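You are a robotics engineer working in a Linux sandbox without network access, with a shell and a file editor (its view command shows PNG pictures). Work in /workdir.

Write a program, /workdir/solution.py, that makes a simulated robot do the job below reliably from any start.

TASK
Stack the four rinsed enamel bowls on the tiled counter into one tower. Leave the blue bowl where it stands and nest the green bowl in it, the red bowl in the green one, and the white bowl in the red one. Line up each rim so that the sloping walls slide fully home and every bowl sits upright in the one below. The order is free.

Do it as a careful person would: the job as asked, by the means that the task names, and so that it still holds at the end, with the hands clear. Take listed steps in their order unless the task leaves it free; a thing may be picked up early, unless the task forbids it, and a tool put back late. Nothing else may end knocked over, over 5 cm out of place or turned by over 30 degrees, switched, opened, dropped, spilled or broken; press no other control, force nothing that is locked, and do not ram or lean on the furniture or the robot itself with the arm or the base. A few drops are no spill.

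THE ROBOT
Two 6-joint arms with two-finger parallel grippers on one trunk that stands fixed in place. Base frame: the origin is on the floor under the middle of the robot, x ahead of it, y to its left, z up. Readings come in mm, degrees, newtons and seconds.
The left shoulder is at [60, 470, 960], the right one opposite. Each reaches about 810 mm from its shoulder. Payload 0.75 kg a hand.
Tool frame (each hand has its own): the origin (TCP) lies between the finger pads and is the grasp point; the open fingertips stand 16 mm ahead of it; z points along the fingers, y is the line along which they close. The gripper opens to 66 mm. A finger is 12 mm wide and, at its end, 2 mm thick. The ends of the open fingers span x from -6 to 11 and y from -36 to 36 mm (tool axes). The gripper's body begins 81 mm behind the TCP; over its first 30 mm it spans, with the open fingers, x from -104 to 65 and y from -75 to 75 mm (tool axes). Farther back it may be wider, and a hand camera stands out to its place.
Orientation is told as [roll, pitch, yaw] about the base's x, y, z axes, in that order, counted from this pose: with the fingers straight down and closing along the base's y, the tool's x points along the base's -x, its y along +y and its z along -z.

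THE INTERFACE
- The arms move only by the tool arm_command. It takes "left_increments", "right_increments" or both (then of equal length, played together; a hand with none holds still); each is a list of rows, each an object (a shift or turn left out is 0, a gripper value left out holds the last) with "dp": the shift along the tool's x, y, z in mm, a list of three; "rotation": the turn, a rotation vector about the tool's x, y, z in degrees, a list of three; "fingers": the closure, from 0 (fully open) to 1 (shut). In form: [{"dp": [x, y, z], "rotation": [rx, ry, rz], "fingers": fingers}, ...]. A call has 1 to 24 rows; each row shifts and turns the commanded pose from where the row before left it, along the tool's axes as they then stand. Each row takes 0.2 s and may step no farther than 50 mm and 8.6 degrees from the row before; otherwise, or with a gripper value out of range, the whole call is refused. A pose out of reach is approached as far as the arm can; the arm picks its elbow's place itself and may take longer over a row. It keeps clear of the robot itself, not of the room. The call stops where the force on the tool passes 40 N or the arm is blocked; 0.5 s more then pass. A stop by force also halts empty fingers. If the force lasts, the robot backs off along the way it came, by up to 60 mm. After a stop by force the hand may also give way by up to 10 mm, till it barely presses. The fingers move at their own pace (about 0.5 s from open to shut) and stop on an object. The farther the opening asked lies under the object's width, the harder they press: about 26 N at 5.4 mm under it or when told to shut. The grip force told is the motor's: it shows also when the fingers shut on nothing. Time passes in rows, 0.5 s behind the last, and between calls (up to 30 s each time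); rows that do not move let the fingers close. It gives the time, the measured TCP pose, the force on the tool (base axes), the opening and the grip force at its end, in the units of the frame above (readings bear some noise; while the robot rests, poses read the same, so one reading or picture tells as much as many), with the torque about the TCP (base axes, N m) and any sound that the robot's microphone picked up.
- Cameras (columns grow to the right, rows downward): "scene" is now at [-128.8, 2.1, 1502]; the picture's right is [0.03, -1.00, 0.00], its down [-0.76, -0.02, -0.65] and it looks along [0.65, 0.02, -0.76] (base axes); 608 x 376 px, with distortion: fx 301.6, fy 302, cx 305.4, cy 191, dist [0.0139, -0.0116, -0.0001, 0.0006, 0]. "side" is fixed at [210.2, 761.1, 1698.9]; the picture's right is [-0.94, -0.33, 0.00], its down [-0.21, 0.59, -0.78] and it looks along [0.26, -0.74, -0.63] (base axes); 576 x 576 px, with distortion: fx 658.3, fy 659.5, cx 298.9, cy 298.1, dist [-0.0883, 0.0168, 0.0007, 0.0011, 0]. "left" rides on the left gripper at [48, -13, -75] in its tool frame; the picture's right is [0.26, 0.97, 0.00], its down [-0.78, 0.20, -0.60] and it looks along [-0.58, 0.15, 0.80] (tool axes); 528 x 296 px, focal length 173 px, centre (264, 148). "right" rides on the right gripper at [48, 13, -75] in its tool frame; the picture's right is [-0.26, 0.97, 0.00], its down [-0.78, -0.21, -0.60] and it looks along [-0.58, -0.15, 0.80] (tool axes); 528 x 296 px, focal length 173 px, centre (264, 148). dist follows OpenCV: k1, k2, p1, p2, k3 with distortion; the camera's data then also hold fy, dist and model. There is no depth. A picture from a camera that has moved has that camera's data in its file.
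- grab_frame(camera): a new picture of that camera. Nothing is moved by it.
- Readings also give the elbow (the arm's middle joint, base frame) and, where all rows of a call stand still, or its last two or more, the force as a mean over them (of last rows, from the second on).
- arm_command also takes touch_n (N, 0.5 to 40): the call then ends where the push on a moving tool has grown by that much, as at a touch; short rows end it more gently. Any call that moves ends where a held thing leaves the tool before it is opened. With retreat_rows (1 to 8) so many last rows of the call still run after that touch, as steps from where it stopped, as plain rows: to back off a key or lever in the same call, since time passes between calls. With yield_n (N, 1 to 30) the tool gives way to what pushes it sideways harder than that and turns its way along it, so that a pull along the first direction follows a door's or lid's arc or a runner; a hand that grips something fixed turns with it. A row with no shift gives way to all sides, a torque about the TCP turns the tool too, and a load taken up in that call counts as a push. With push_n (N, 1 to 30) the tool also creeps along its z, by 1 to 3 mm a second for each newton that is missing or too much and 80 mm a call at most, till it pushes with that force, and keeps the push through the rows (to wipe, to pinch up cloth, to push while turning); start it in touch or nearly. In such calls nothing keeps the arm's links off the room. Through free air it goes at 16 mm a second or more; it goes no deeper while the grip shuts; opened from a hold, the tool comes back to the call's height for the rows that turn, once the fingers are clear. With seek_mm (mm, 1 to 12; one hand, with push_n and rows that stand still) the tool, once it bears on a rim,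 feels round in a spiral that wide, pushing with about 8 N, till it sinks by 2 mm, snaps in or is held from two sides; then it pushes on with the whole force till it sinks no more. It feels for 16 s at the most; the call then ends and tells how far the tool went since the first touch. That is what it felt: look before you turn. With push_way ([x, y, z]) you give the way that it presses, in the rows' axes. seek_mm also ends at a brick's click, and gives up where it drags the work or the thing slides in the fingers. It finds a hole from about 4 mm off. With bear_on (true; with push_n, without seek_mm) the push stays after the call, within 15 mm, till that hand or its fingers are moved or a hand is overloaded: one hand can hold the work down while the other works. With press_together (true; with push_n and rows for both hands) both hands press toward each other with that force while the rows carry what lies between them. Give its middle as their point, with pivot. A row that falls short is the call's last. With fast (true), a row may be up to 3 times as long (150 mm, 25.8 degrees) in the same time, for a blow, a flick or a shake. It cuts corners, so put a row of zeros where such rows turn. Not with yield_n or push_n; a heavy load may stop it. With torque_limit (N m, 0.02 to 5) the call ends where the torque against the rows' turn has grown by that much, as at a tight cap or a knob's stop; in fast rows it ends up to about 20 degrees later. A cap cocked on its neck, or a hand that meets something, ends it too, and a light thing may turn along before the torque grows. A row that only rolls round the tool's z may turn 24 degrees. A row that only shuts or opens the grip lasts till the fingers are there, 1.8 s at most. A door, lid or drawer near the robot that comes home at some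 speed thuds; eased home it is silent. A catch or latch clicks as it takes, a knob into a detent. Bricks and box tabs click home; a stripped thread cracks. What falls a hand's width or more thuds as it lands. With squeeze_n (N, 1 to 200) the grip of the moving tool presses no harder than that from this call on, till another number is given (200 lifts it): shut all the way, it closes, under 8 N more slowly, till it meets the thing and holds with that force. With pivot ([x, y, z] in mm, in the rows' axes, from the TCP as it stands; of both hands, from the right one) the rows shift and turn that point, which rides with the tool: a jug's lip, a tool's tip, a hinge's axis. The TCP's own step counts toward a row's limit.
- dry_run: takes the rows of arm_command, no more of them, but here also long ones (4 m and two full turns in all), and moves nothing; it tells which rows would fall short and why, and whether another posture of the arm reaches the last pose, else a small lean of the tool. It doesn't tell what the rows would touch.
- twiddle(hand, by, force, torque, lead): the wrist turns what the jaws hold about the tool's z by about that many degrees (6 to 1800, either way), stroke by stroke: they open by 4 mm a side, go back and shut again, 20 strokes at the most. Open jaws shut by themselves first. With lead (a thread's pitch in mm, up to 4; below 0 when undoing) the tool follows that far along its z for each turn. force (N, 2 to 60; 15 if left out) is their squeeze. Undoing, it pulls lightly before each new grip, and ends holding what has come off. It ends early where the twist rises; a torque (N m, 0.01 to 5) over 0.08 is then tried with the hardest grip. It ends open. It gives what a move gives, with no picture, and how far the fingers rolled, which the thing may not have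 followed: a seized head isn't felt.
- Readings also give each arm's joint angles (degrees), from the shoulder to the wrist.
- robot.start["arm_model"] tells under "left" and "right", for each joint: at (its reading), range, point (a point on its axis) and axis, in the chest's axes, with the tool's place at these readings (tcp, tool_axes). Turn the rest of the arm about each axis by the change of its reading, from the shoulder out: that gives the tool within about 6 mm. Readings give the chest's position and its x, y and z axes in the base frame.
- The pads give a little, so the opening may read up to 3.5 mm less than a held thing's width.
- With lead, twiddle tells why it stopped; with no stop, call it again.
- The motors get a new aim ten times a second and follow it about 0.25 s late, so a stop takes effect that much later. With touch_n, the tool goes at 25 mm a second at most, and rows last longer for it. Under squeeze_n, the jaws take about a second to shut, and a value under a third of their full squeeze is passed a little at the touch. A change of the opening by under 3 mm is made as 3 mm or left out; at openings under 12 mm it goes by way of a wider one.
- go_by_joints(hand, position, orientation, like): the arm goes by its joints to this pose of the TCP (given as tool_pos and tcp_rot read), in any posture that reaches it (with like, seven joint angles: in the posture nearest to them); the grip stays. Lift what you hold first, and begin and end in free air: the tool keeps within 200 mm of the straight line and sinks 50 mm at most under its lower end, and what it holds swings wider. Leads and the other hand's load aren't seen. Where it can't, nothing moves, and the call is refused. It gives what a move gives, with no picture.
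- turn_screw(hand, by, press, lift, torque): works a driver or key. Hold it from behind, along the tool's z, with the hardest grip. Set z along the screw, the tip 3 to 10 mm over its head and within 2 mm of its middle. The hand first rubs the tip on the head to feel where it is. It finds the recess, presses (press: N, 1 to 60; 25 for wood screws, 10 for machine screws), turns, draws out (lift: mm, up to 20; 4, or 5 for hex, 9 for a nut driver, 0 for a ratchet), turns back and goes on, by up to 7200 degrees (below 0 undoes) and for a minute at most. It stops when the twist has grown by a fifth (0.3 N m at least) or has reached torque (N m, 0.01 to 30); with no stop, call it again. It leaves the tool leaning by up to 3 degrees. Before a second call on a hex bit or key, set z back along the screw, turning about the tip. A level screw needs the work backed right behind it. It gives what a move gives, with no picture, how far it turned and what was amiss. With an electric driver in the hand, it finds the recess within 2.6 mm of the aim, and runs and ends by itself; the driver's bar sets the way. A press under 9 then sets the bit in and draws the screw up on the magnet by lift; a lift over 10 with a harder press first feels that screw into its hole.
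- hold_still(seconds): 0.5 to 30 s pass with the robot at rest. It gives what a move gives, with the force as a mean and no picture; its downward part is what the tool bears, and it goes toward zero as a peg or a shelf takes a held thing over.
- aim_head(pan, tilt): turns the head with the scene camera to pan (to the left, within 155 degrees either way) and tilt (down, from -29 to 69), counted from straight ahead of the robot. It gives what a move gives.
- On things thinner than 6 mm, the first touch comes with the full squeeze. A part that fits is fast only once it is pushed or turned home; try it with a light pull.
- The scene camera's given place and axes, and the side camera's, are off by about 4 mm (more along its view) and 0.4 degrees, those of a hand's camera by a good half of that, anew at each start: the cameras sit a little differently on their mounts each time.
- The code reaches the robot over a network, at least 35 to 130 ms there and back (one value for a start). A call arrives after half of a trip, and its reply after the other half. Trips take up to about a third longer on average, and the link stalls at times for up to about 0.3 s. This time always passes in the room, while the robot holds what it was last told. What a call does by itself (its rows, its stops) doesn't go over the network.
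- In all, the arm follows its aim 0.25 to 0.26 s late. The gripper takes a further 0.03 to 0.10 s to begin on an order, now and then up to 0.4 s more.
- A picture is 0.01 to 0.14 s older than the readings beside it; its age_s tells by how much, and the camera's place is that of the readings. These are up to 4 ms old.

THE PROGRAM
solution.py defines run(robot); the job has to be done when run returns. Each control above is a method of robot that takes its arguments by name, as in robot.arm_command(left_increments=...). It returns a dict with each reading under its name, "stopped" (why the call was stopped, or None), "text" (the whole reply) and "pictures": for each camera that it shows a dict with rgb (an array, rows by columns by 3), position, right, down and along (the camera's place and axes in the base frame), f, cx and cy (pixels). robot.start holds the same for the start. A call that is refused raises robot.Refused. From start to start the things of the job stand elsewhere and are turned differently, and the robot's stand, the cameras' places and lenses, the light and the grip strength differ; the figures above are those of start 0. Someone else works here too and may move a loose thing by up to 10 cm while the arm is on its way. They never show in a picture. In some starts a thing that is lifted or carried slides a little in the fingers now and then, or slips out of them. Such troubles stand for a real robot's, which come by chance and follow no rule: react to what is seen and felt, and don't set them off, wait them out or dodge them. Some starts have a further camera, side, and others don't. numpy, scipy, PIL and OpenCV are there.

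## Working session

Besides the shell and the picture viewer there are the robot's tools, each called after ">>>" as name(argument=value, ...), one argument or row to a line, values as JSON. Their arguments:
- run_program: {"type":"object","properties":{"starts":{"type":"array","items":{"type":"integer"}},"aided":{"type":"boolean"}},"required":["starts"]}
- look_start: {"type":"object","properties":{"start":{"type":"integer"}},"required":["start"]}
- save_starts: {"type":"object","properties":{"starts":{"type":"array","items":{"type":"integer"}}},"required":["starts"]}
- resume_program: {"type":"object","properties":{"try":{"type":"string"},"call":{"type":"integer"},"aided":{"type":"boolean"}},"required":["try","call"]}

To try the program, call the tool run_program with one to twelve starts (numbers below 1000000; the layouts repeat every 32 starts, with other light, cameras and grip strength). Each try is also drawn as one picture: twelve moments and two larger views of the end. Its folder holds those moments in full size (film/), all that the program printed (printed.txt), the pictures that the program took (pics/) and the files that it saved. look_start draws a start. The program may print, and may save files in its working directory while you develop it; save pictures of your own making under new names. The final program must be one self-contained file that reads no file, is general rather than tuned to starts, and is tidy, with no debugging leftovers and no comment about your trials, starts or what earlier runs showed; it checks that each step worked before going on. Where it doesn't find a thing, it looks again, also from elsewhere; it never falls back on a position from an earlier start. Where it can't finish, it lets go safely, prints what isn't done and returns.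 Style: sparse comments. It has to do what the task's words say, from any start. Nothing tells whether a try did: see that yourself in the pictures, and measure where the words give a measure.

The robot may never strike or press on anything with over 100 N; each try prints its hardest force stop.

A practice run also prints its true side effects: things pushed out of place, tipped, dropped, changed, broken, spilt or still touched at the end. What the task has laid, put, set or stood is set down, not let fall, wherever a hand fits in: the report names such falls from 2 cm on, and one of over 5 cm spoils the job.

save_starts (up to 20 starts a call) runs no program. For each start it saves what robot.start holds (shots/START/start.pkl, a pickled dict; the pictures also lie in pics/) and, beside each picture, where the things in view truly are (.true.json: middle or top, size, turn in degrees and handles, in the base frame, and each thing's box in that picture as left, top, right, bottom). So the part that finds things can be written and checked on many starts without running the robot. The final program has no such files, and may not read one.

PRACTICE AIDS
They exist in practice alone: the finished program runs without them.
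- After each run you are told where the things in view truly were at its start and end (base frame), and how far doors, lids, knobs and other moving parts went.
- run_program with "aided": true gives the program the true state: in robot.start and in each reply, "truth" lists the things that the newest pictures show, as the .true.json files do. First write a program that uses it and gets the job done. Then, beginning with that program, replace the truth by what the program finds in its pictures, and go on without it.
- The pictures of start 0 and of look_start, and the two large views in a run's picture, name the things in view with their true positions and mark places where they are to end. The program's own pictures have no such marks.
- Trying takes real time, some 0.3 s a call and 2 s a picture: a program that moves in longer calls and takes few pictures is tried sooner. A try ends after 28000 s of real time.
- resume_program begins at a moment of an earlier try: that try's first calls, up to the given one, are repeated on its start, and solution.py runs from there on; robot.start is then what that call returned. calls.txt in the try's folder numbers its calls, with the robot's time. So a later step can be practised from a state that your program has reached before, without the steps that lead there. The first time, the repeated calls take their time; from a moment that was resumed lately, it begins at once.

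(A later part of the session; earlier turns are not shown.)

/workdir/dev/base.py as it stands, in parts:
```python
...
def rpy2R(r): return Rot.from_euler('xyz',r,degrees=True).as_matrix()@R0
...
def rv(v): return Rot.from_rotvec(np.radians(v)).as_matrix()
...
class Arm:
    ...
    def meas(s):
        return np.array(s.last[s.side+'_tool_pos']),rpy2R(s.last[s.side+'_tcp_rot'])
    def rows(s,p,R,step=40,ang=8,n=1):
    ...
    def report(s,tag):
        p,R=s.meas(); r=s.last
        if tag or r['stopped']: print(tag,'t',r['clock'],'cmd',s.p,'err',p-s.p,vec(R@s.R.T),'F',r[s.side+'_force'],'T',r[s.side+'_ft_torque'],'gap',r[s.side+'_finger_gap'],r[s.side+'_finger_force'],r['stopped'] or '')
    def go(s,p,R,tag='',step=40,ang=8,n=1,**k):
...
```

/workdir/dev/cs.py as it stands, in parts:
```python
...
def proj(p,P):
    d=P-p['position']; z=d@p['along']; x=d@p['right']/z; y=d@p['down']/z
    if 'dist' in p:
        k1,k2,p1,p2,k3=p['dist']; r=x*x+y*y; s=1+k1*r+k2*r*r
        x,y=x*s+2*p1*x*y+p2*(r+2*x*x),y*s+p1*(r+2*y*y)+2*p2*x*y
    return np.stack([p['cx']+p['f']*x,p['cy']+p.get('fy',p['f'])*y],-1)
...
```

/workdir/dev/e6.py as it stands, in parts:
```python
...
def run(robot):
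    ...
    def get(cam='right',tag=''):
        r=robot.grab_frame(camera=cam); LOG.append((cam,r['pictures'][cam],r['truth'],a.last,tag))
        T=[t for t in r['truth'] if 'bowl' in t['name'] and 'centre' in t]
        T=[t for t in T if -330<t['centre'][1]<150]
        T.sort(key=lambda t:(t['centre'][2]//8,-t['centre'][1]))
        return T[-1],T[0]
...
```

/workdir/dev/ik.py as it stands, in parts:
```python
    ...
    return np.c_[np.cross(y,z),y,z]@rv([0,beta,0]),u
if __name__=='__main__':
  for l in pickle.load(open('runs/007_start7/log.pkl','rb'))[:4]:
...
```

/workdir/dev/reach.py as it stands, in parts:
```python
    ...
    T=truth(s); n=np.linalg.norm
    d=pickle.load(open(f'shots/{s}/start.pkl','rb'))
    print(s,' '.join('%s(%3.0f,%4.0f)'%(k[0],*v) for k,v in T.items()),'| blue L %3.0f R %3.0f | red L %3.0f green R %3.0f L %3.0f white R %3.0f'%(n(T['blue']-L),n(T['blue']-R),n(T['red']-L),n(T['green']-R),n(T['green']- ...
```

View /workdir/v.png

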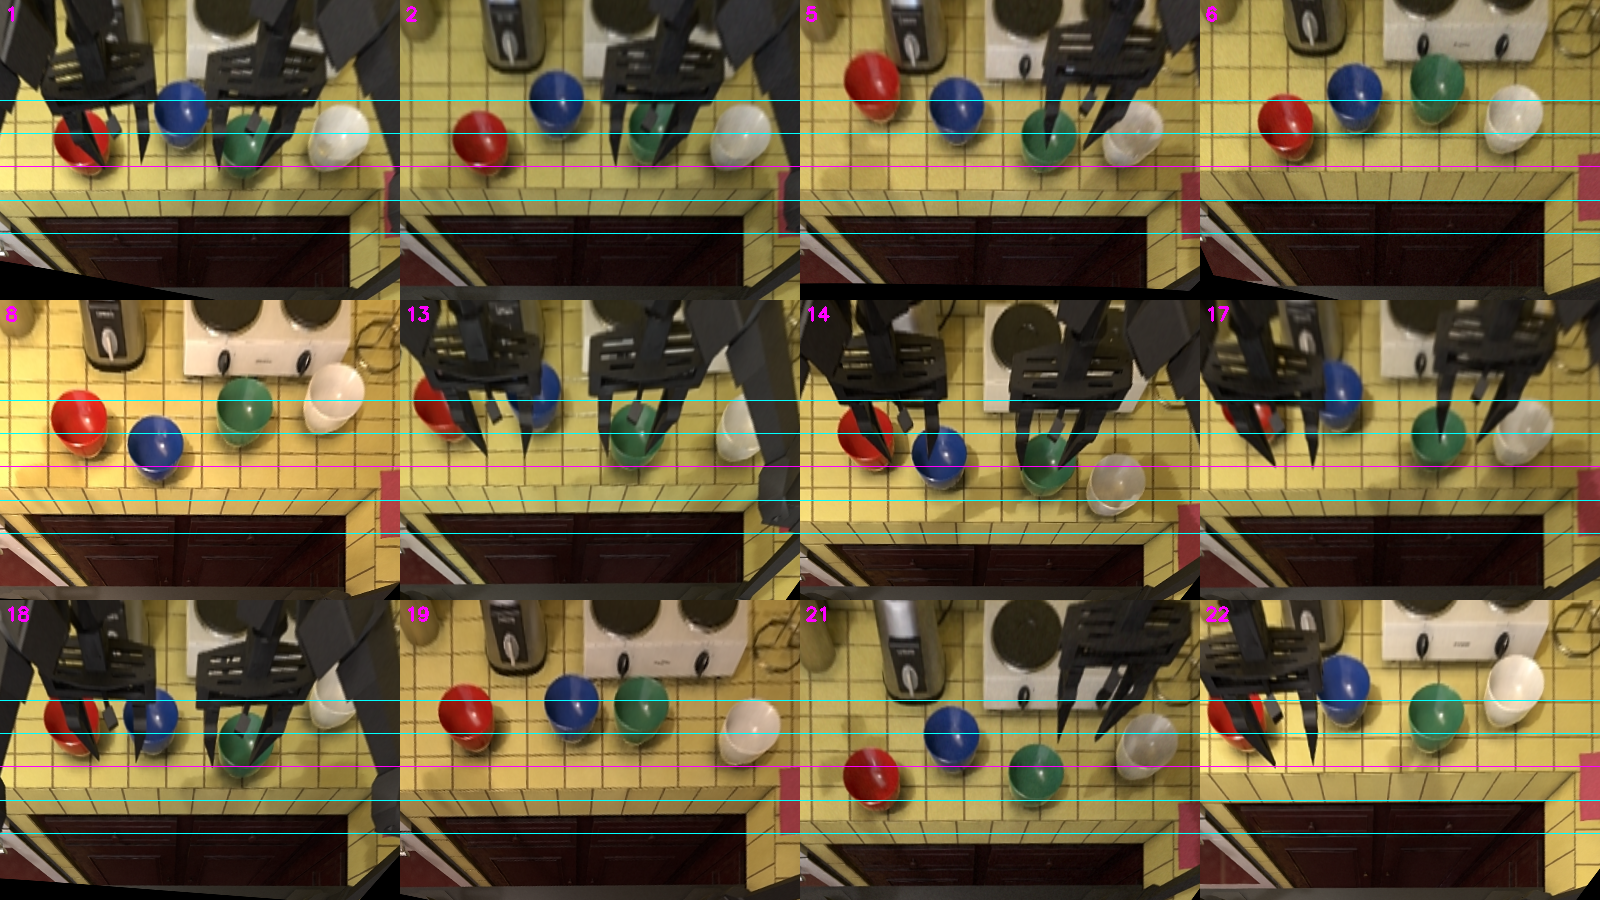

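```bash
cd /workdir && cat > dev/p0_head.py <<'E'
"""Nests the green, red and white bowls in the blue one."""
import cv2
import numpy as np
from scipy.optimize import least_squares
from scipy.spatial.transform import Rotation

UP = np.array([0., 0., 1.])
ORDER = ('blue', 'green', 'red', 'white')

COUNTER_Z = 920.
APRON = 100.                # height of the counter's tiled front
RIM_Z = COUNTER_Z + 61.
RIM_R = 73.5
PROFILE = np.array([[RIM_R, 0.], [66., 28.], [52., 46.], [32., 61.]])   # radius, depth under the rim
PITCH = 15.                 # rim to rim when a bowl is fully home


def unit(v):
    return v / np.linalg.norm(v)


def heading(degrees):
    a = np.radians(degrees)
    return np.stack([np.cos(a), np.sin(a), 0. * a], -1)


def bearing(v):
    return np.degrees(np.arctan2(v[1], v[0]))


def flat(v):
    return np.hypot(v[..., 0], v[..., 1])


def wrap(a, period=360.):
    return (a + period / 2) % period - period / 2


def turn(degrees):
    return Rotation.from_rotvec(np.radians(degrees)).as_matrix()


def turn_of(matrix):
    return np.degrees(Rotation.from_matrix(matrix).as_rotvec())


def angle(a, b):
    return np.degrees(np.arctan2(np.linalg.norm(np.cross(a, b)), a @ b))


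def swing(a, b):
    """The shortest turn that takes direction a to b."""
    axis = np.cross(a, b)
    return turn(axis / (np.linalg.norm(axis) + 1e-12) * angle(a, b))

E
cat > dev/p1_vision.py <<'E'

# ---------------------------------------------------------------- seeing

def ramp(x, low, high):
    return np.clip((x - low) / (high - low), 0, 1)


class Rim:
    def __init__(self, centre, normal=UP):
        self.centre, self.normal = np.array(centre, float), np.array(normal, float)


class View:
    def __init__(self, picture, hand=None):
        self.cam = picture
        self.eye = np.array(picture['position'], float)
        self.axes = np.array([picture[k] for k in ('right', 'down', 'along')], float)
        self.rgb = cv2.GaussianBlur(np.asarray(picture['rgb'], np.float32), (0, 0), 0.7)
        log = np.log(self.rgb + 8)
        r, b = log[..., 0] - log[..., 1], log[..., 2] - log[..., 1]
        light = self.rgb[..., 1]
        tiles = (r > -0.05) & (r < 0.35) & (b < -0.35) & (light > 60)
        level = 150.
        if tiles.mean() > 0.03:         # the yellow tiles tell the colour cast
            r = r - (np.median(r[tiles]) - 0.13)
            b = b - np.clip(np.median(b[tiles]) + 0.6, -0.12, 0.12)
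            level = np.median(light[tiles])
        plain = ramp(r, -0.15, -0.05) * ramp(r, 0.42, 0.3)
        self.maps = {
            'red': ramp(r, 0.45, 0.8) * ramp(b, 0.25, 0.1),
            'green': ramp(r, -0.03, -0.22) * ramp(b, 0.2, 0.05),
            'blue': ramp(b - r, 0.1, 0.45) * ramp(b, 0., 0.15),
            'white': plain * ramp(b, -0.48, -0.28) * ramp(light / level, 0.4, 0.6),
            'tile': plain * ramp(b, -0.25, -0.4) * ramp(light / level, 0.2, 0.35)}
        self.clear = np.ones(light.shape, np.float32)
        if hand is not None:
            for finger in hand.finger_hulls():
                outline = cv2.convexHull(self.project(finger).round().astype(np.int32))
                cv2.fillConvexPoly(self.clear, outline, 0.)
            self.clear = cv2.erode(self.clear, np.ones((7, 7), np.uint8))

    def project(self, points):
        c = self.cam
        d = (points - self.eye) @ self.axes.T
        x, y = (d[..., i] / np.maximum(d[..., 2], 5.) for i in (0, 1))
        if c.get('dist') is not None:
            k1, k2, p1, p2, k3 = c['dist']
            q = np.minimum(x * x + y * y, 2.5)
            s = 1 + q * (k1 + q * (k2 + q * k3))
            x, y = (x * s + 2 * p1 * x * y + p2 * (q + 2 * x * x),
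                    y * s + 2 * p2 * x * y + p1 * (q + 2 * y * y))
        return np.stack([c['cx'] + c['f'] * x, c['cy'] + c.get('fy', c['f']) * y], -1)

    @staticmethod
    def sample(image, pixels):
        return cv2.remap(image, pixels.astype(np.float32), None, cv2.INTER_LINEAR)

    def search(self, colour, centres):
        """The rim centre among these whose outline best matches the colour, and its score."""
        ring = heading(np.arange(0, 360, 12.))
        toward = self.eye - centres
        support = PROFILE[:, 0] + ((toward @ ring.T) / toward[:, 2:])[..., None] * PROFILE[:, 1]
        radius, depth = PROFILE[support.argmax(-1)].transpose(2, 0, 1)
        outside = centres[:, None] + (radius[..., None] + 10) * ring - depth[..., None] * UP
        inside = centres[:, None] + np.vstack([66 * ring, 42 * ring[::2]])
        score, seen = 0., 1.
        for points, sign in ((inside, 1), (outside, -1)):
            pixels = self.project(points)
            weight = self.sample(self.clear, pixels)
            hits = (self.sample(self.maps[colour], pixels) * weight).sum(1)
            score = score + sign * hits / (weight.sum(1) + 1e-6)
            seen = np.minimum(seen, weight.mean(1))
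        score = score * ramp(seen, 0.1, 0.45)
        return centres[score.argmax()], score.max()

    def find(self, colour, near, reach, heights=(0.,)):
        reach = np.broadcast_to(reach, 2)
        for half, step in ((reach, max(6., reach.max() / 45)), ((12, 12), 2.)):
            grid = np.meshgrid(*(np.arange(-h, h + 1, step) for h in half), heights)
            near, score = self.search(colour, near + np.stack(grid, -1).reshape(-1, 3))
            heights = (0.,)
        return near, score

    def rim_points(self, centre, normal, angles):
        return self.project(centre + RIM_R * heading(angles) @ swing(UP, normal).T)

    def rim_edges(self, colour, rim, span):
        """Where the colour ends along the normals of the rim's outline."""
        angles = np.arange(0, 360, 3.)
        spokes = heading(angles) @ swing(UP, rim.normal).T
        wall = spokes - np.tan(np.radians(WALL + 6)) * rim.normal
        angles = angles[((self.eye - rim.centre - RIM_R * spokes) * wall).sum(1) < 0]
        at = self.rim_points(rim.centre, rim.normal, angles)
        along = self.rim_points(rim.centre, rim.normal, angles + 1) - at
        out = np.c_[-along[:, 1], along[:, 0]] / (flat(along)[:, None] + 1e-9)
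        steps = np.arange(-span - 4, span + 4.1, 0.5)
        pixels = at[:, None] + steps[:, None] * out[:, None]
        clear = self.sample(self.clear, pixels)
        kernel = np.r_[np.full(6, 1 / 6), 0, np.full(6, -1 / 6)][None]
        drop = cv2.filter2D(self.sample(self.maps[colour], pixels), -1, kernel)
        drop *= cv2.erode(clear, np.ones((1, 13), np.uint8)) > 0.99
        drop[:, :8] = drop[:, -8:] = 0
        best = (drop * (1 - 0.25 * (steps / span) ** 2)).argmax(1)
        rows = np.arange(len(best))
        slope = np.abs(np.gradient(self.sample(np.sqrt(self.rgb), pixels), axis=1)).sum(2) ** 2
        window = np.clip(best[:, None] + np.arange(-4, 5), 0, len(steps) - 1)
        weight = slope[rows[:, None], window] + 1e-9
        shift = (weight * steps[window]).sum(1) / weight.sum(1)
        good = drop[rows, best] > 0.25
        return angles[good], (at + shift[:, None] * out)[good], out[good]

    def fit(self, colour, guess, slack=6.):
        """The rim's place and tilt, from a near guess; None where it isn't clearly seen."""
        frame = swing(UP, guess.normal)

        def rim_at(x):
            return Rim(guess.centre + x[:3], unit(frame @ [x[3], x[4], 1.]))

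        def misses(x):
            rim = rim_at(x)
            return ((self.rim_points(rim.centre, rim.normal, angles) - edges) * out).sum(1)

        x = np.zeros(5)
        for span in (24, 14, 8, 4, 3):
            angles, edges, out = self.rim_edges(colour, rim_at(x), span)
            if len(angles) < 24:
                return None
            x = least_squares(
                lambda x: np.r_[misses(x), x[:3] / 25, x[3:] / np.radians(slack)], x,
                loss='cauchy', f_scale=max(span / 6, 0.8), x_scale=[1, 1, 1, .01, .01], max_nfev=12).x
        agreed = angles[np.abs(misses(x)) < 1.5]
        rim = rim_at(x)
        rim.dbg = (angles, edges, misses(x))
        if len(agreed) < 30 or np.diff(np.r_[agreed, agreed[0] + 360]).max() > 190:
            return None
        return rim

E
cat > dev/vt.py <<'E'
import sys,pickle,time; sys.path.insert(0,'dev')
exec(open('dev/p0_head.py').read()); WALL=13.; exec(open('dev/p1_vision.py').read())
from base import rpy2R
from PIL import Image
np.set_printoptions(precision=1,suppress=True,linewidth=200)
FINGER=np.array([[-5,-1,20],[10,-1,20],[-5,4,20],[10,4,20],[-16,-1,-55],[31,-1,-55],[33,-1,-45],[33,34,-50],[20,40,-58],[-16,40,-58],[26,22,-30]],float)
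class H:
    def __init__(s,r,side): s.p=np.array(r[side+'_tool_pos']); s.R=rpy2R(r[side+'_tcp_rot']); s.gap=r[side+'_finger_gap']
    def finger_hulls(s): return [s.p+((FINGER+[0,s.gap/2,0])*[1,k,1])@s.R.T for k in (1,-1)]
def draw(v,rim,txt=''):
    im=np.ascontiguousarray(v.cam['rgb']).copy()
    cs,_=cv2.findContours((v.clear<.5).astype('u1'),cv2.RETR_LIST,cv2.CHAIN_APPROX_SIMPLE); cv2.drawContours(im,cs,-1,(0,160,255),1)
    if rim is not None:
        q=v.rim_points(rim.centre,rim.normal,np.arange(0,360,10.))
        for p in q: cv2.circle(im,tuple(np.clip(p,-999,999).round().astype(int).tolist()),0,(255,255,255),2)
        if hasattr(rim,'dbg'):
            for p,m in zip(*rim.dbg[1:]): cv2.circle(im,tuple(p.round().astype(int).tolist()),0,(255,0,255) if abs(m)<1.5 else (255,0,0),1)
    cv2.putText(im,txt,(3,290),0,.4,(0,255,255),1); return im
def mont(ims,cols=3,f='v.png'):
    h,w=ims[0].shape[:2]; M=Image.new('RGB',(w*cols,h*((len(ims)+cols-1)//cols)))
    for k,i in enumerate(ims): M.paste(Image.fromarray(i),(w*(k%cols),h*(k//cols)))
    M.save(f)
def axis(t):
    g=np.array(t['centre']); y=np.radians(t['yaw']); g[:2]-=2.2*np.array([np.cos(y),np.sin(y)]); return g+[0,0,30]
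if __name__=='__main__':
  ims=[]
  for s in (0,7,10,21):
    L=pickle.load(open(f'runs/008_start{s}/log.pkl','rb'))
    for i in (2,3,4,5,6,7,18,19):
        cam,p,T,r,tag=L[i]
        T=[t for t in T if 'bowl' in t['name'] and 'centre' in t and -330<t['centre'][1]<-100]
        t0=time.time(); v=View(p,H(r,cam)); g=axis(T[0])
        c,sc=v.find('green',g+[20,-20,0],60); rim=v.fit('green',Rim(c))
        print(s,tag,'coarse',c-g,'%.2f'%sc,*(('fit',rim.centre-g,np.degrees(rim.normal[:2]),'tilt',T[0]['tilt'],len(rim.dbg[0]),'%.2f'%np.median(np.abs(rim.dbg[2]))) if rim else ()),'%.2fs'%(time.time()-t0))
        if i in (4,5,19): ims.append(draw(v,rim,f'{s} {tag}'))
  mont(ims)
E
python dev/vt.py
```

```text
0 l1 coarse [-8.  0.  0.] 1.00 fit [-2.7 -2.6 -0.9] [3.1 0. ] tilt 0 120 0.15 0.04s
0 l2 coarse [-2.  4.  0.] 1.00 fit [ 0.1 -1.8 -2.3] [3.7 0.7] tilt 0 70 0.26 0.05s
0 l3 coarse [-8. -2.  0.] 1.00 fit [-2.3 -3.1 -3.3] [1.3 1.1] tilt 0 64 0.28 0.04s
0 l4 coarse [-8.  2.  0.] 0.79 fit [-0.8  1.  -2.1] [0.8 1.4] tilt 0 52 0.24 0.04s
0 pinch coarse [-12. -10.   0.] 0.72 fit [ 1.3  4.1 -6.5] [-1.5  3.1] tilt 0 37 0.26 0.05s
0 up coarse [-8.  0.  0.] 0.99 fit [-1.1 -2.  -0.7] [1.4 0.8] tilt 0 71 0.23 0.04s
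0 pinch coarse [-10. -12.   0.] 0.70 fit [ 2.5  5.9 -9.3] [-3.6  5.1] tilt 0 40 0.44 0.05s
0 lifted coarse [-4.  2.  0.] 0.61 fit [ 2.7  0.8 -2.6] [3.9 3.1] tilt 4 40 0.21 0.04s
7 l1 coarse [-4. -8.  0.] 1.00 fit [-0.8 -5.4 -2. ] [1.7 0.1] tilt 0 120 0.18 0.04s
7 l2 coarse [4. 8. 0.] 0.84 fit [-1.2 -1.6 -3.7] [ 2.  -0.2] tilt 0 60 0.31 0.04s
7 l3 coarse [-8. -2.  0.] 1.00 fit [-3.1  0.3 -6.7] [0.4 1.5] tilt 0 76 0.25 0.04s
7 l4 coarse [-16.  -2.   0.] 0.64 fit [-4.1  4.1 -6.1] [0.4 1.5] tilt 0 79 0.19 0.04s
7 pinch coarse [-14.   0.   0.] 0.95 fit [ -2.7  10.7 -10.5] [-1.8  2.9] tilt 0 63 0.43 0.05s
7 up coarse [-8.  0.  0.] 0.96 fit [-2.5  0.1 -5.3] [1.8 1.9] tilt 0 68 0.19 0.04s
7 pinch coarse [-16.  -2.   0.] 0.90 fit [ -2.   12.8 -11.6] [-2.1  3.7] tilt 0 61 0.38 0.05s
7 lifted coarse [-18.  -6.   0.] 0.86 fit [  0.6   9.9 -12.7] [0.8 5.3] tilt 3 63 0.44 0.05s
10 l1 coarse [ 2. -2.  0.] 1.00 fit [ 4.3  1.2 -3.6] [1.9 2.3] tilt 0 107 0.19 0.04s
10 l2 coarse [6. 0. 0.] 0.51 fit [-5.  -1.4 -7.2] [-0.9  0.6] tilt 0 41 0.15 0.04s
10 l3 coarse [-14.  -4.   0.] 1.00 fit [-8.7 -3.3 -7.8] [-1.5  2.9] tilt 0 67 0.23 0.04s
10 l4 coarse [-22. -14.   0.] 0.65 fit [-12.2   1.1  -9.7] [-2.7  4.9] tilt 0 79 0.23 0.04s
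10 pinch coarse [-22.  -6.   0.] 0.79 fit [-12.4   0.6  -8.6] [-2.  4.] tilt 1 67 0.25 0.04s
10 up coarse [-16.  -4.   0.] 0.70 fit [-8.8 -2.3 -3.3] [-1.4  5.9] tilt 0 62 0.20 0.04s
10 pinch coarse [-18.  -2.   0.] 0.89 fit [-11.9   1.3  -4. ] [-2.8  3.2] tilt 1 58 0.21 0.05s
10 lifted coarse [-2. -4.  0.] 0.88 fit [-3.4  0.1  2.5] [4.3 1. ] tilt 9 81 0.18 0.05s
21 l1 coarse [-10.  -6.   0.] 1.00 fit [-4.7 -1.2  3.4] [ 4.4 -2.9] tilt 0 83 0.15 0.04s
21 l2 coarse [4. 2. 0.] 0.66 fit [-3.4 -1.3  1.3] [ 3.3 -3.2] tilt 0 44 0.16 0.04s
21 l3 coarse [-10.  -2.   0.] 0.95 fit [-3.4 -0.5 -0.6] [ 1.7 -1.3] tilt 0 59 0.22 0.04s
21 l4 coarse [-6.  6.  0.] 0.59 fit [-2.2  0.5  0.4] [ 1.  -0.6] tilt 0 73 0.21 0.04s
21 pinch coarse [2. 8. 0.] 0.86 0.05s
21 up coarse [-8.  4.  0.] 0.73 fit [-3.  -0.5  1.7] [2.  0.1] tilt 0 61 0.17 0.04s
21 pinch coarse [0. 4. 0.] 0.90 fit [-3.7 -2.4 -0.3] [-2.1 -4.5] tilt 6 52 0.23 0.04s
21 lifted coarse [-52. -92.   0.] 0.00 0.01s
```

View /workdir/v.png

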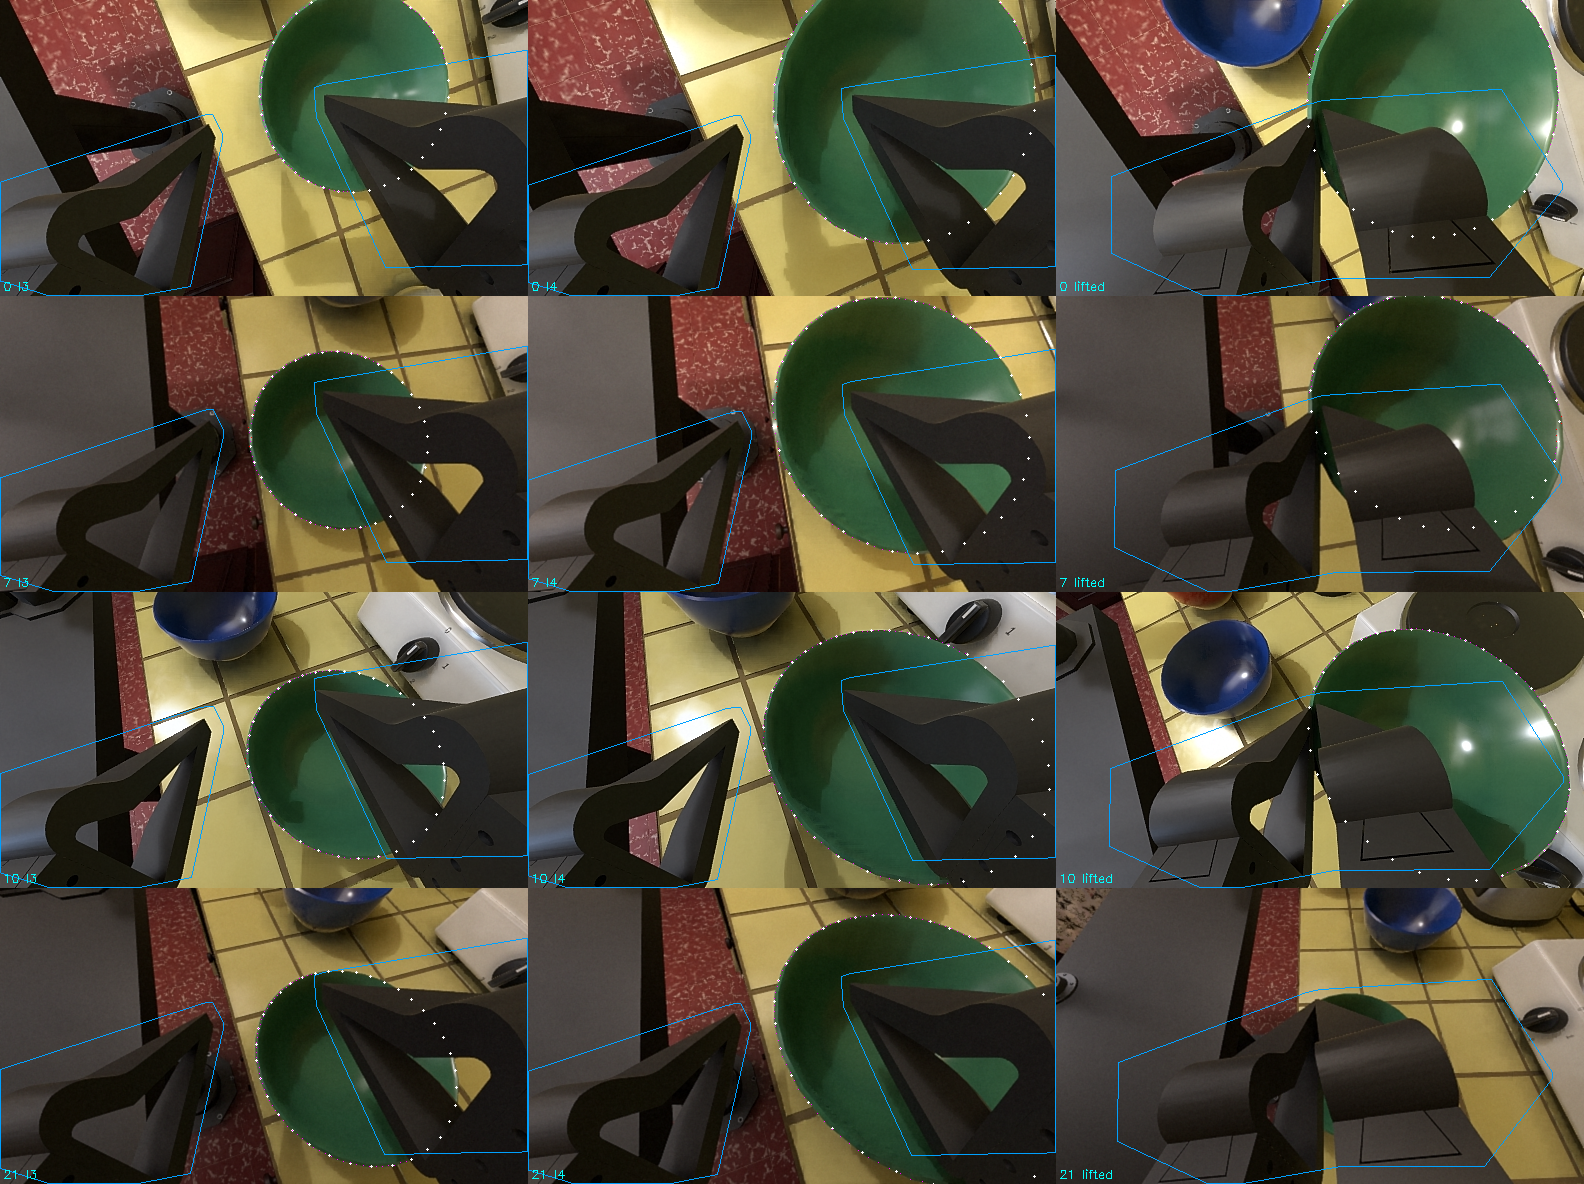

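```bash
cd /workdir && sed -i 's/^RIM_R = 73.5/RIM_R = 75./' dev/p0_head.py && cat > dev/vt2.py <<'E'
exec(open('dev/vt.py').read().split("if __name__")[0])
ims=[]
for s,i in ((7,2),(7,5),(7,6),(7,19),(10,5),(10,6),(0,5),(0,6)):
    L=pickle.load(open(f'runs/008_start{s}/log.pkl','rb'))
    cam,p,T,r,tag=L[i]
    T=[t for t in T if 'bowl' in t['name'] and 'centre' in t and -330<t['centre'][1]<-100]
    v=View(p,H(r,cam)); g=axis(T[0]); rim=v.fit('green',Rim(v.find('green',g,30)[0]))
    im=np.full((200,760,3),255,'u1')
    for k in range(-3,4): cv2.line(im,(0,100+30*k),(760,100+30*k),(200,200,200) if k else (0,0,0),1)
    for a,m in zip(rim.dbg[0],rim.dbg[2]): cv2.circle(im,(int(20+2*a),int(100+30*m)),2,(255,0,0),-1)
    cv2.putText(im,f'{s} {tag} {rim.centre-g} {np.degrees(rim.normal[:2])} yaw {T[0]["yaw"]} f {p["f"]} {p.get("dist")}',(3,12),0,.45,(0,0,0),1); ims.append(im)
    if (s,i)==(7,6): Image.fromarray(cv2.resize(draw(v,rim)[:,200:],None,fx=4,fy=4,interpolation=cv2.INTER_CUBIC)).save('v2.png')
mont(ims,2)
for s in range(24):
    d=pickle.load(open(f'shots/{s}/start.pkl','rb'))['pictures']; print(s,[(d[c]['f'],d[c].get('dist')) for c in ('left','right')],end='; ')
E
python dev/vt2.py
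```

```text
0 [(173.0, None), (173.0, None)]; 1 [(173.0, None), (173.0, None)]; 2 [(173.0, None), (173.0, None)]; 3 [(173.0, None), (173.0, None)]; 4 [(173.0, None), (173.0, None)]; 5 [(173.0, None), (173.0, None)]; 6 [(173.0, None), (173.0, None)]; 7 [(173.0, None), (173.0, None)]; 8 [(173.0, None), (173.0, None)]; 9 [(173.0, None), (173.0, None)]; 10 [(173.0, None), (173.0, None)]; 11 [(173.0, None), (173.0, None)]; 12 [(173.0, None), (173.0, None)]; 13 [(173.0, None), (173.0, None)]; 14 [(173.0, None), (173.0, None)]; 15 [(173.0, None), (173.0, None)]; 16 [(173.0, None), (173.0, None)]; 17 [(173.0, None), (173.0, None)]; 18 [(173.0, None), (173.0, None)]; 19 [(173.0, None), (173.0, None)]; 20 [(173.0, None), (173.0, None)]; 21 [(173.0, None), (173.0, None)]; 22 [(173.0, None), (173.0, None)]; 23 [(173.0, None), (173.0, None)]; 
```

View /workdir/v.png

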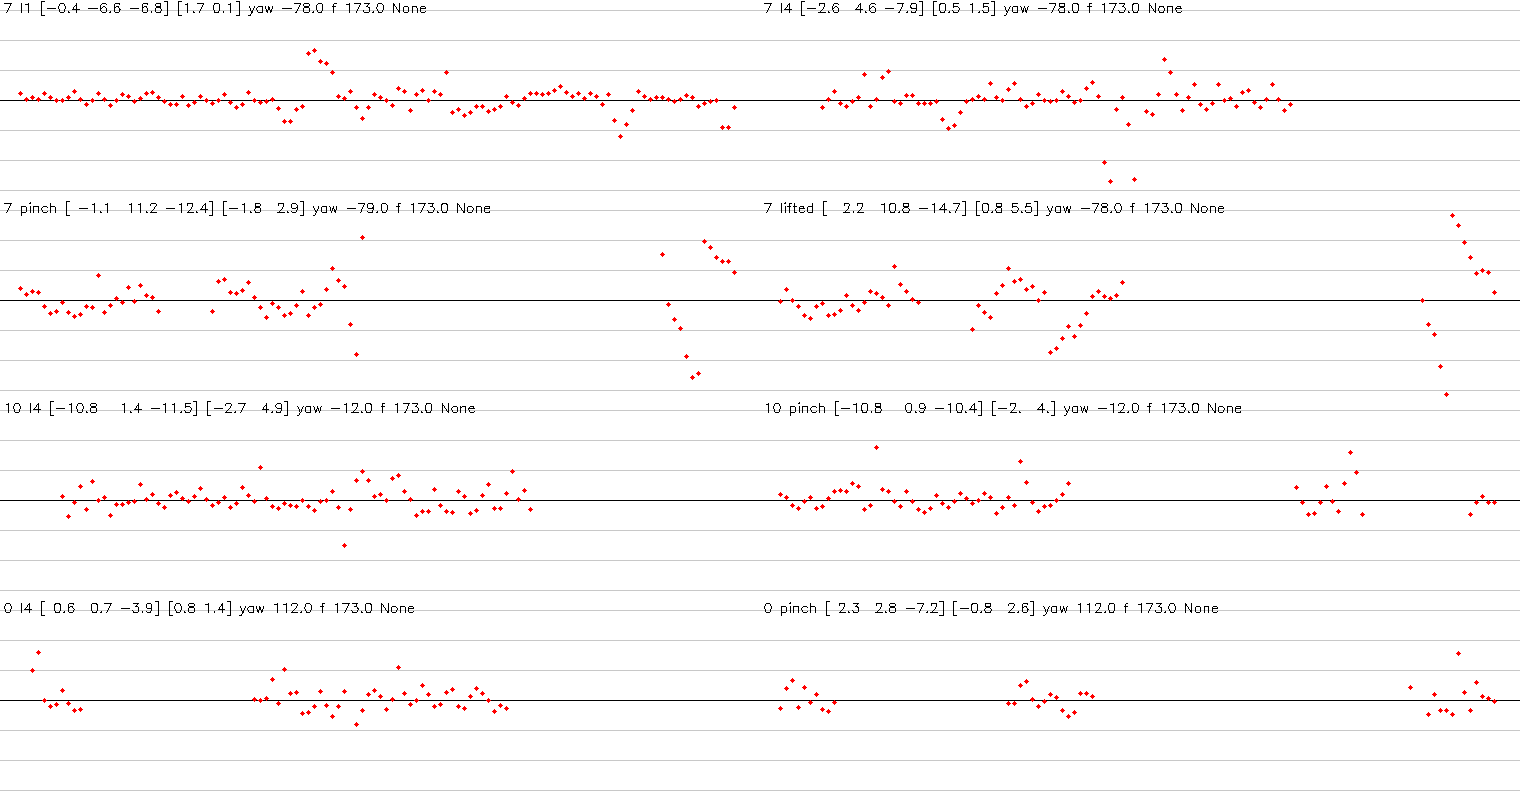

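View /workdir/v2.png

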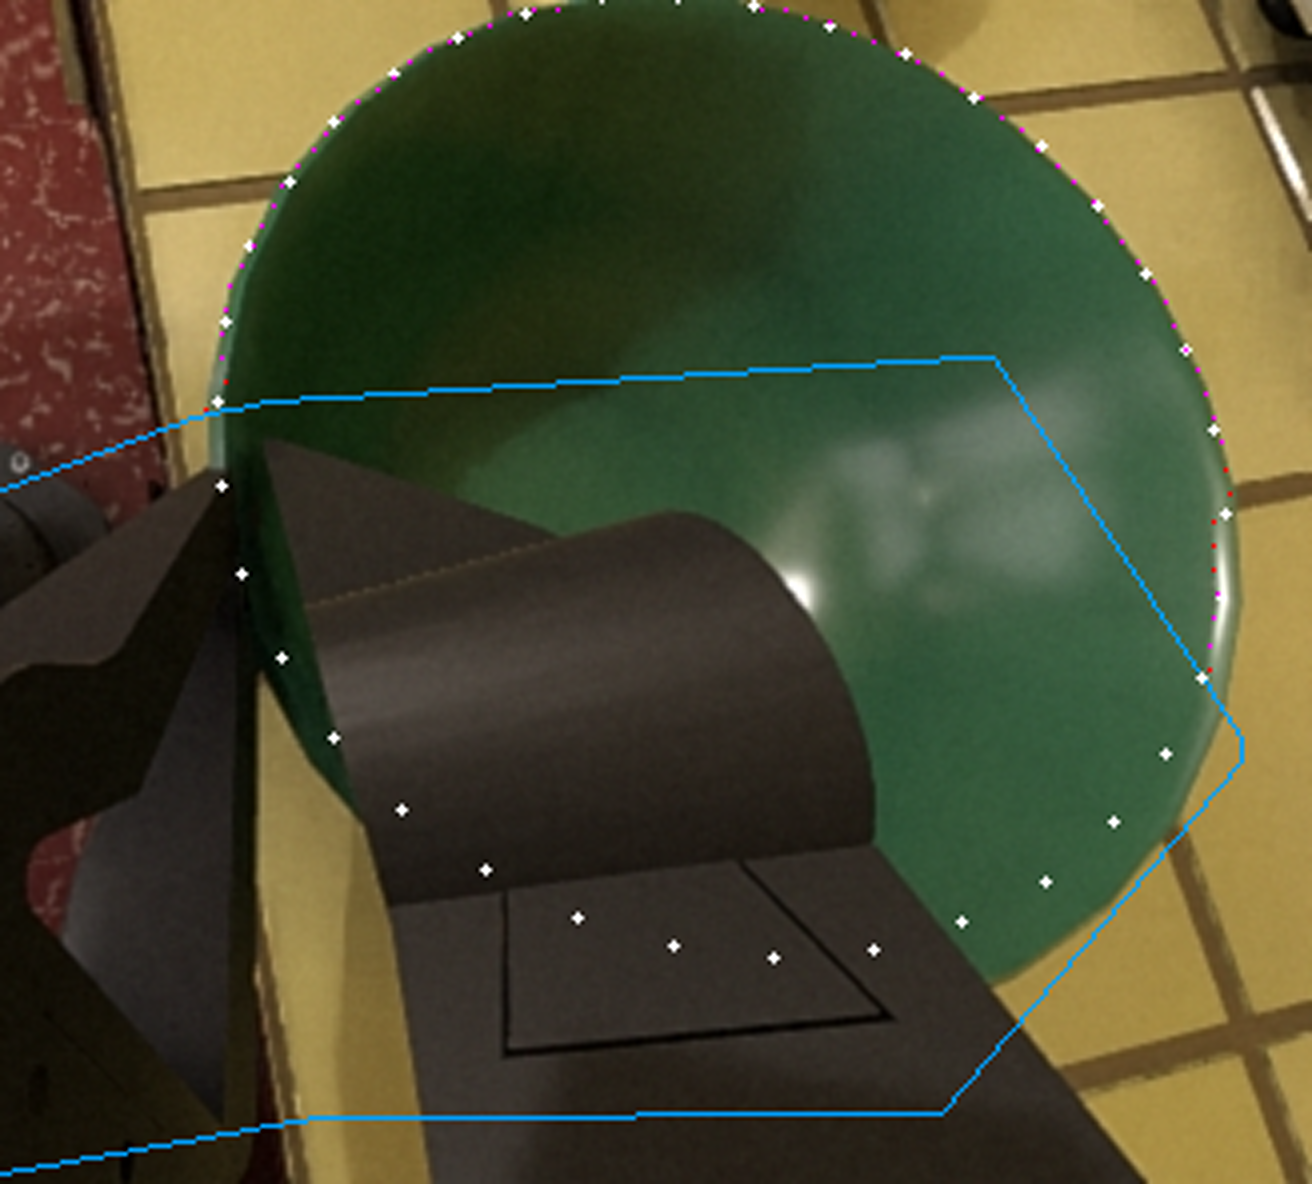

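```bash
cd /workdir && python - <<'E'
s=open('dev/p1_vision.py').read()
old=s[s.index("        self.clear = np.ones"):s.index("    def project")]
new='''        hidden = np.zeros(light.shape, np.uint8)
        if hand is not None:
            for finger in hand.finger_hulls():
                cv2.fillConvexPoly(hidden, cv2.convexHull(self.project(finger).astype(np.int32)), 1)
            hidden = cv2.dilate(hidden, np.ones((9, 9), np.uint8))
            tinted = self.maps['red'] + self.maps['green'] + self.maps['blue'] > 0.4
            hidden[tinted | (light > 0.62 * level)] = 0
            hidden = cv2.morphologyEx(hidden, cv2.MORPH_OPEN, np.ones((5, 5), np.uint8))
            hidden = cv2.morphologyEx(hidden, cv2.MORPH_CLOSE, np.ones((9, 9), np.uint8))
        self.clear = 1 - hidden.astype(np.float32)

'''
open('dev/p1_vision.py','w').write(s.replace(old,new))
s=open('dev/vt.py').read()
import re
s=re.sub(r"FINGER=.*\n","FINGER=np.array([[-5,-1,20],[10,-1,20],[-5,3,20],[10,3,20],[-18,-1,-75],[32,-1,-60],[32,-1,-42],[31,26,-42],[25,30,-75],[-18,30,-75]],float)\n",s)
open('dev/vt.py','w').write(s)
E
python dev/vt.py
```

```text
0 l1 coarse [-6. -6.  0.] 1.00 fit [-2.4 -3.9 -5.6] [ 3.1 -0. ] tilt 0 120 0.14 0.04s
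0 l2 coarse [-6.  2.  0.] 1.00 fit [ 0.6 -2.9 -5.4] [3.7 0.7] tilt 0 90 0.25 0.04s
0 l3 coarse [-8. -2.  0.] 1.00 fit [-0.7 -3.2 -6. ] [1.2 0.9] tilt 0 75 0.25 0.04s
0 l4 coarse [-8.  0.  0.] 0.86 fit [ 0.6  0.6 -4. ] [0.7 1.2] tilt 0 70 0.27 0.04s
0 pinch coarse [-8.  2.  0.] 0.89 fit [ 0.9  0.2 -4. ] [1.1 1.2] tilt 0 57 0.29 0.04s
0 up coarse [-8.  0.  0.] 0.99 fit [ 0.3 -2.4 -3.3] [1.2 0.7] tilt 0 81 0.20 0.03s
0 pinch coarse [-8.  2.  0.] 0.87 fit [ 0.7 -0.  -3.5] [0.7 1.3] tilt 0 57 0.23 0.03s
0 lifted coarse [-4.  2.  0.] 0.86 fit [ 3.6 -0.4 -3.6] [4.3 2.6] tilt 4 59 0.20 0.03s
7 l1 coarse [-4. -8.  0.] 1.00 fit [-0.4 -6.6 -6.8] [1.7 0.1] tilt 0 120 0.18 0.04s
7 l2 coarse [4. 8. 0.] 0.87 fit [-0.9 -2.5 -6.7] [ 1.6 -0.6] tilt 0 72 0.25 0.03s
7 l3 coarse [-6.  0.  0.] 1.00 fit [-1.7  0.5 -9.7] [0.6 1.2] tilt 0 90 0.25 0.04s
7 l4 coarse [-18.  -4.   0.] 0.68 fit [-2.6  4.6 -8. ] [0.4 1.5] tilt 0 87 0.17 0.04s
7 pinch coarse [-20.  -4.   0.] 0.86 fit [-2.7  4.5 -7.7] [0.8 1.3] tilt 0 79 0.24 0.04s
7 up coarse [-8. -2.  0.] 1.00 fit [-1.2  0.7 -9.1] [1.1 1.3] tilt 0 81 0.15 0.04s
7 pinch coarse [-18.  -4.   0.] 0.84 fit [-2.5  5.2 -8.3] [0.5 1.4] tilt 0 77 0.25 0.04s
7 lifted coarse [-26. -14.   0.] 0.85 fit [ 0.3  2.  -9.2] [3.4 2.9] tilt 3 79 0.29 0.04s
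10 l1 coarse [ 2. -2.  0.] 1.00 fit [ 4.5  0.4 -8.1] [1.8 2.2] tilt 0 107 0.18 0.04s
10 l2 coarse [ 6. -8.  0.] 0.76 fit [ -4.1  -1.4 -10.4] [0.3 1.7] tilt 0 58 0.18 0.05s
10 l3 coarse [-12.  -4.   0.] 1.00 fit [ -7.4  -3.2 -10.6] [-1.8  2.7] tilt 0 88 0.22 0.04s
10 l4 coarse [-20.  -8.   0.] 0.77 fit [-10.8   1.1 -11.9] [-2.6  4.3] tilt 0 85 0.20 0.04s
10 pinch coarse [-28. -18.   0.] 0.91 fit [ -8.1   8.2 -15.9] [-4.5  5.9] tilt 1 65 0.28 0.05s
10 up coarse [-14.  -4.   0.] 1.00 fit [-7.1 -1.8 -8.7] [-2.2  4. ] tilt 0 76 0.20 0.04s
10 pinch coarse [-22.   2.   0.] 0.85 fit [-9.3  1.7 -5.6] [-2.3  3.5] tilt 1 61 0.24 0.05s
10 lifted coarse [-10.   4.   0.] 0.94 fit [-1.5  0.3  0.5] [4.4 1.2] tilt 9 77 0.17 0.04s
21 l1 coarse [-10.  -8.   0.] 1.00 fit [-4.6 -1.9 -1.1] [ 4.4 -2.9] tilt 0 83 0.15 0.04s
21 l2 coarse [-4.  6.  0.] 0.82 fit [-2.8 -1.7 -1.5] [ 3.3 -2.9] tilt 0 60 0.23 0.04s
21 l3 coarse [-8.  0.  0.] 1.00 fit [-1.8 -0.3 -3.4] [ 2.1 -1.8] tilt 0 83 0.20 0.04s
21 l4 coarse [-10.  -6.   0.] 0.72 fit [-0.6  1.  -1.2] [ 1.  -0.6] tilt 0 81 0.17 0.04s
21 pinch coarse [ 8. 14.  0.] 0.78 fit [-2.8 -2.4  0.9] [-3.  -4.2] tilt 7 55 0.24 0.04s
21 up coarse [-8. -2.  0.] 1.00 fit [-1.3  0.5 -1.9] [ 1.6 -0.6] tilt 0 74 0.16 0.04s
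21 pinch coarse [ 0. 12.  0.] 0.79 fit [-2.2 -1.6 -1.8] [-2.1 -4.5] tilt 6 60 0.24 0.04s
21 lifted coarse [-20.  24.   0.] 0.27 0.04s
```

View /workdir/v.png

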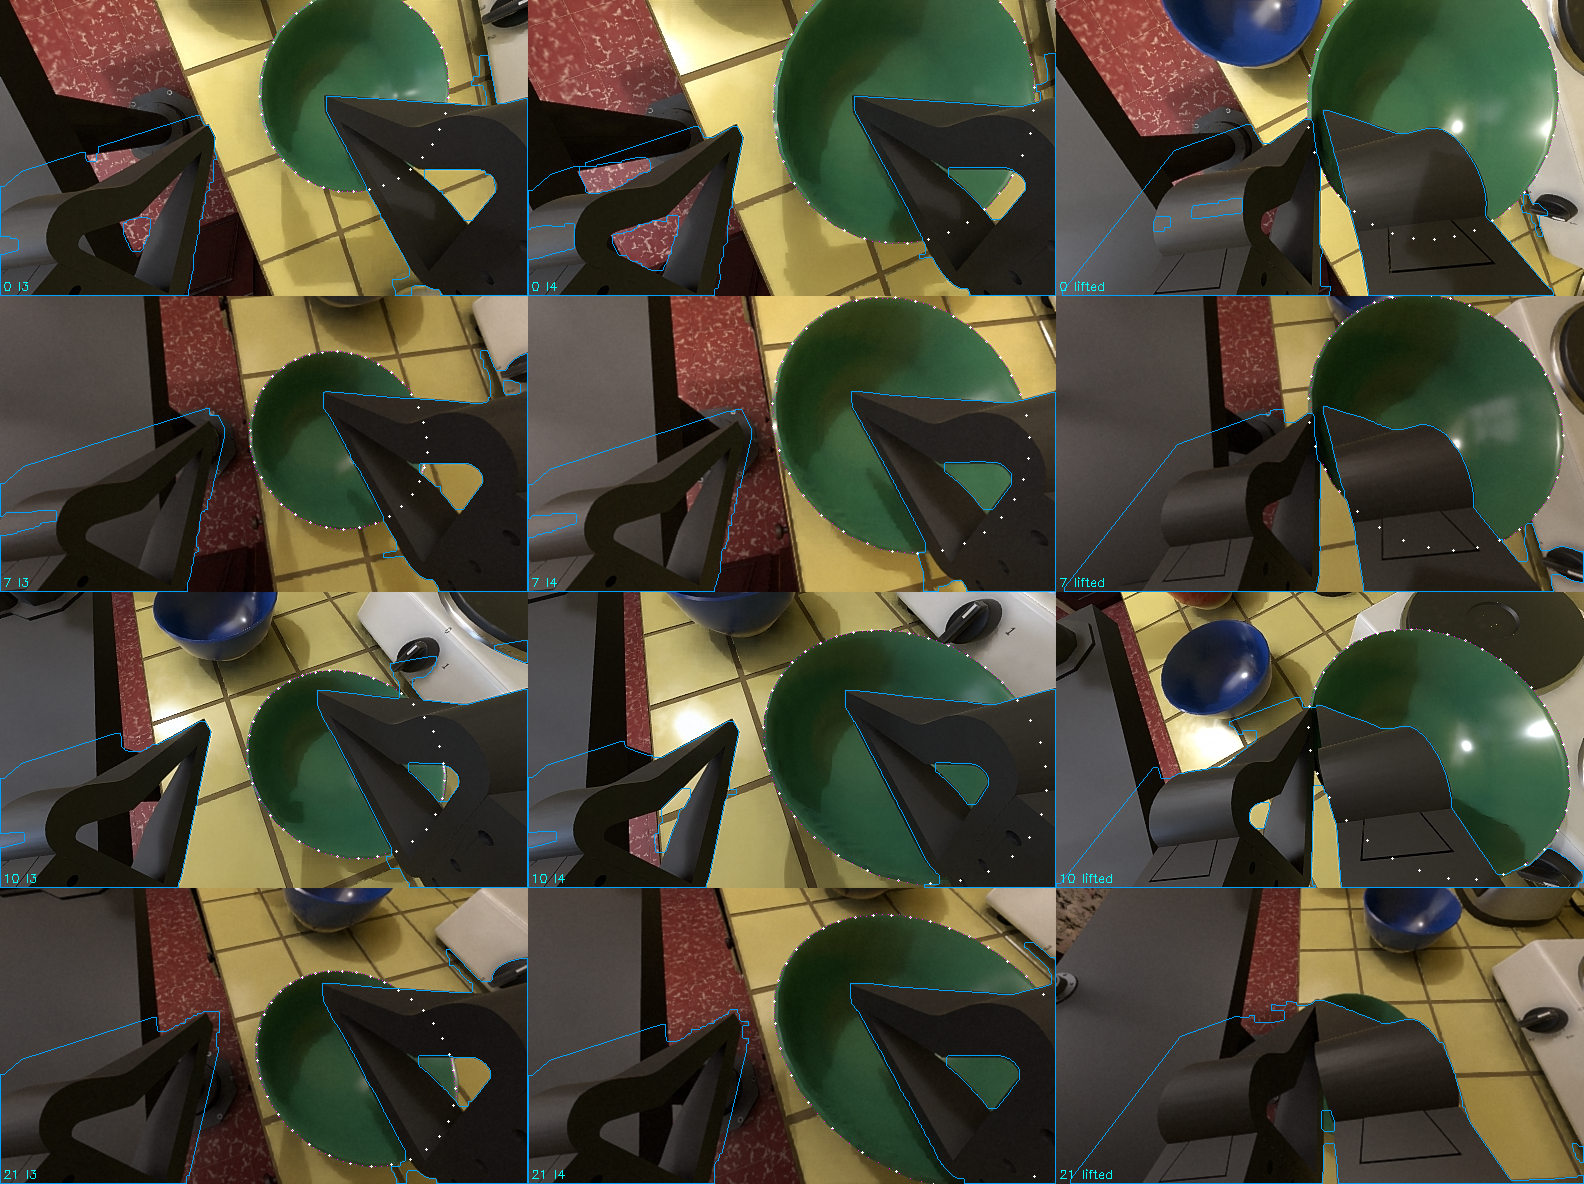

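```bash
cd /workdir && python - <<'E'
import sys,pickle,itertools; sys.path.insert(0,'dev')
from cs import *
from base import *
from PIL import Image
L=pickle.load(open('runs/008_start0/log.pkl','rb')); print(L[20][3]['text'][:900]); print(L[21][3]['text'][:300])
M=Image.new('RGB',(1600,1200)); k=0
def box(c,h,a): return np.array(list(itertools.product((-1,1),repeat=3)))*h@rv([0,a,0]).T+c
views=[]
for s in range(24):
    d=pickle.load(open(f'shots/{s}/start.pkl','rb'))
    if 'side' in d['pictures']: views+=[(d['pictures']['side'],d,side) for side in ('left','right')]
views=[views[i] for i in (1,2,6,7)]
L=pickle.load(open('runs/008_start7/log.pkl','rb')); views+=[(L[i][1],L[i][3],'right') for i in (22,25)]
for p,d,side in views:
        t=np.array(d[side+'_tool_pos']); R=rpy2R(d[side+'_tcp_rot'])
        uv=proj(p,t-R[:,2]*90)
        im=np.clip((p['rgb']/255.)**.55*255,0,255).astype('u1')
        x0,y0=max(int(uv[0])-100,0),max(int(uv[1])-110,0)
        c=cv2.resize(im[y0:y0+225,x0:x0+200],None,fx=2.66,fy=2.66,interpolation=cv2.INTER_CUBIC)
        for B in (box([-82,0,-112],[21,21,14],25),box([0,0,-92],[25,75,10],0),box([2,0,8],[6,d[side+'_finger_gap']/2,8],0)):
            q=((proj(p,t+B@R.T)-[x0,y0])*2.66).astype(int).tolist()
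            for i in range(8):
                for b in (1,2,4): cv2.line(c,q[i],q[i^b],(255,0,255),1)
        M.paste(Image.fromarray(c),(533*(k%3),600*(k//3))); k+=1
M.save('v.png')
E
```

```text
clock: 62.1
left_tool_pos: [412.6, 170.7, 1102.2]
left_tcp_rot: [0.2, -59.5, -60.0]
left_force: [-0.7, 0.4, 0.2]
left_ft_torque: [0.08, 0.07, -0.04]
left_finger_gap: 65.9
left_finger_force: 0.1
left_joint angles: [29.5, -8.9, 0.0, 110.9, 51.7, 33.6, -63.2]
left_elbow: [71.0, 463.8, 1265.9]
right_tool_pos: [426.8, 18.1, 1068.0]
right_tcp_rot: [13.8, 27.2, -100.8]
right_force: [-16.5, -21.8, -12.5]
right_ft_torque: [0.35, -0.07, -0.03]
right_finger_gap: 3.2
right_finger_force: 26.4
right_joint angles: [53.5, 34.0, 0.0, 43.6, -1.3, 72.2, 157.6]
right_elbow: [188.8, -295.9, 1176.1]
right joints allow a turn about the tool's z of: [10.0, -330.0]
chest position: [0.0, -0.2, 960.2]
chest axes: [[1.0, 0.0, 0.0], [0.0, 1.0, 0.0], [0.0, 0.0, 1.0]]
head pan, tilt: [1.6, 49.4]
clock: 63.6
left_tool_pos: [412.6, 170.7, 1102.1]
left_tcp_rot: [0.2, -59.5, -60.0]
left_force: [-0.4, 0.0, 1.2]
left_ft_torque: [0.04, 0.0, -0.02]
left_finger_gap: 65.9
left_finger_force: 0.1
left_joint angles: [29.5, -8.9, 0.0, 110.9, 51.7, 33.6, -63.2]
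left_elbow: [71.0, 463.8, 1265.9]
right_tool
```

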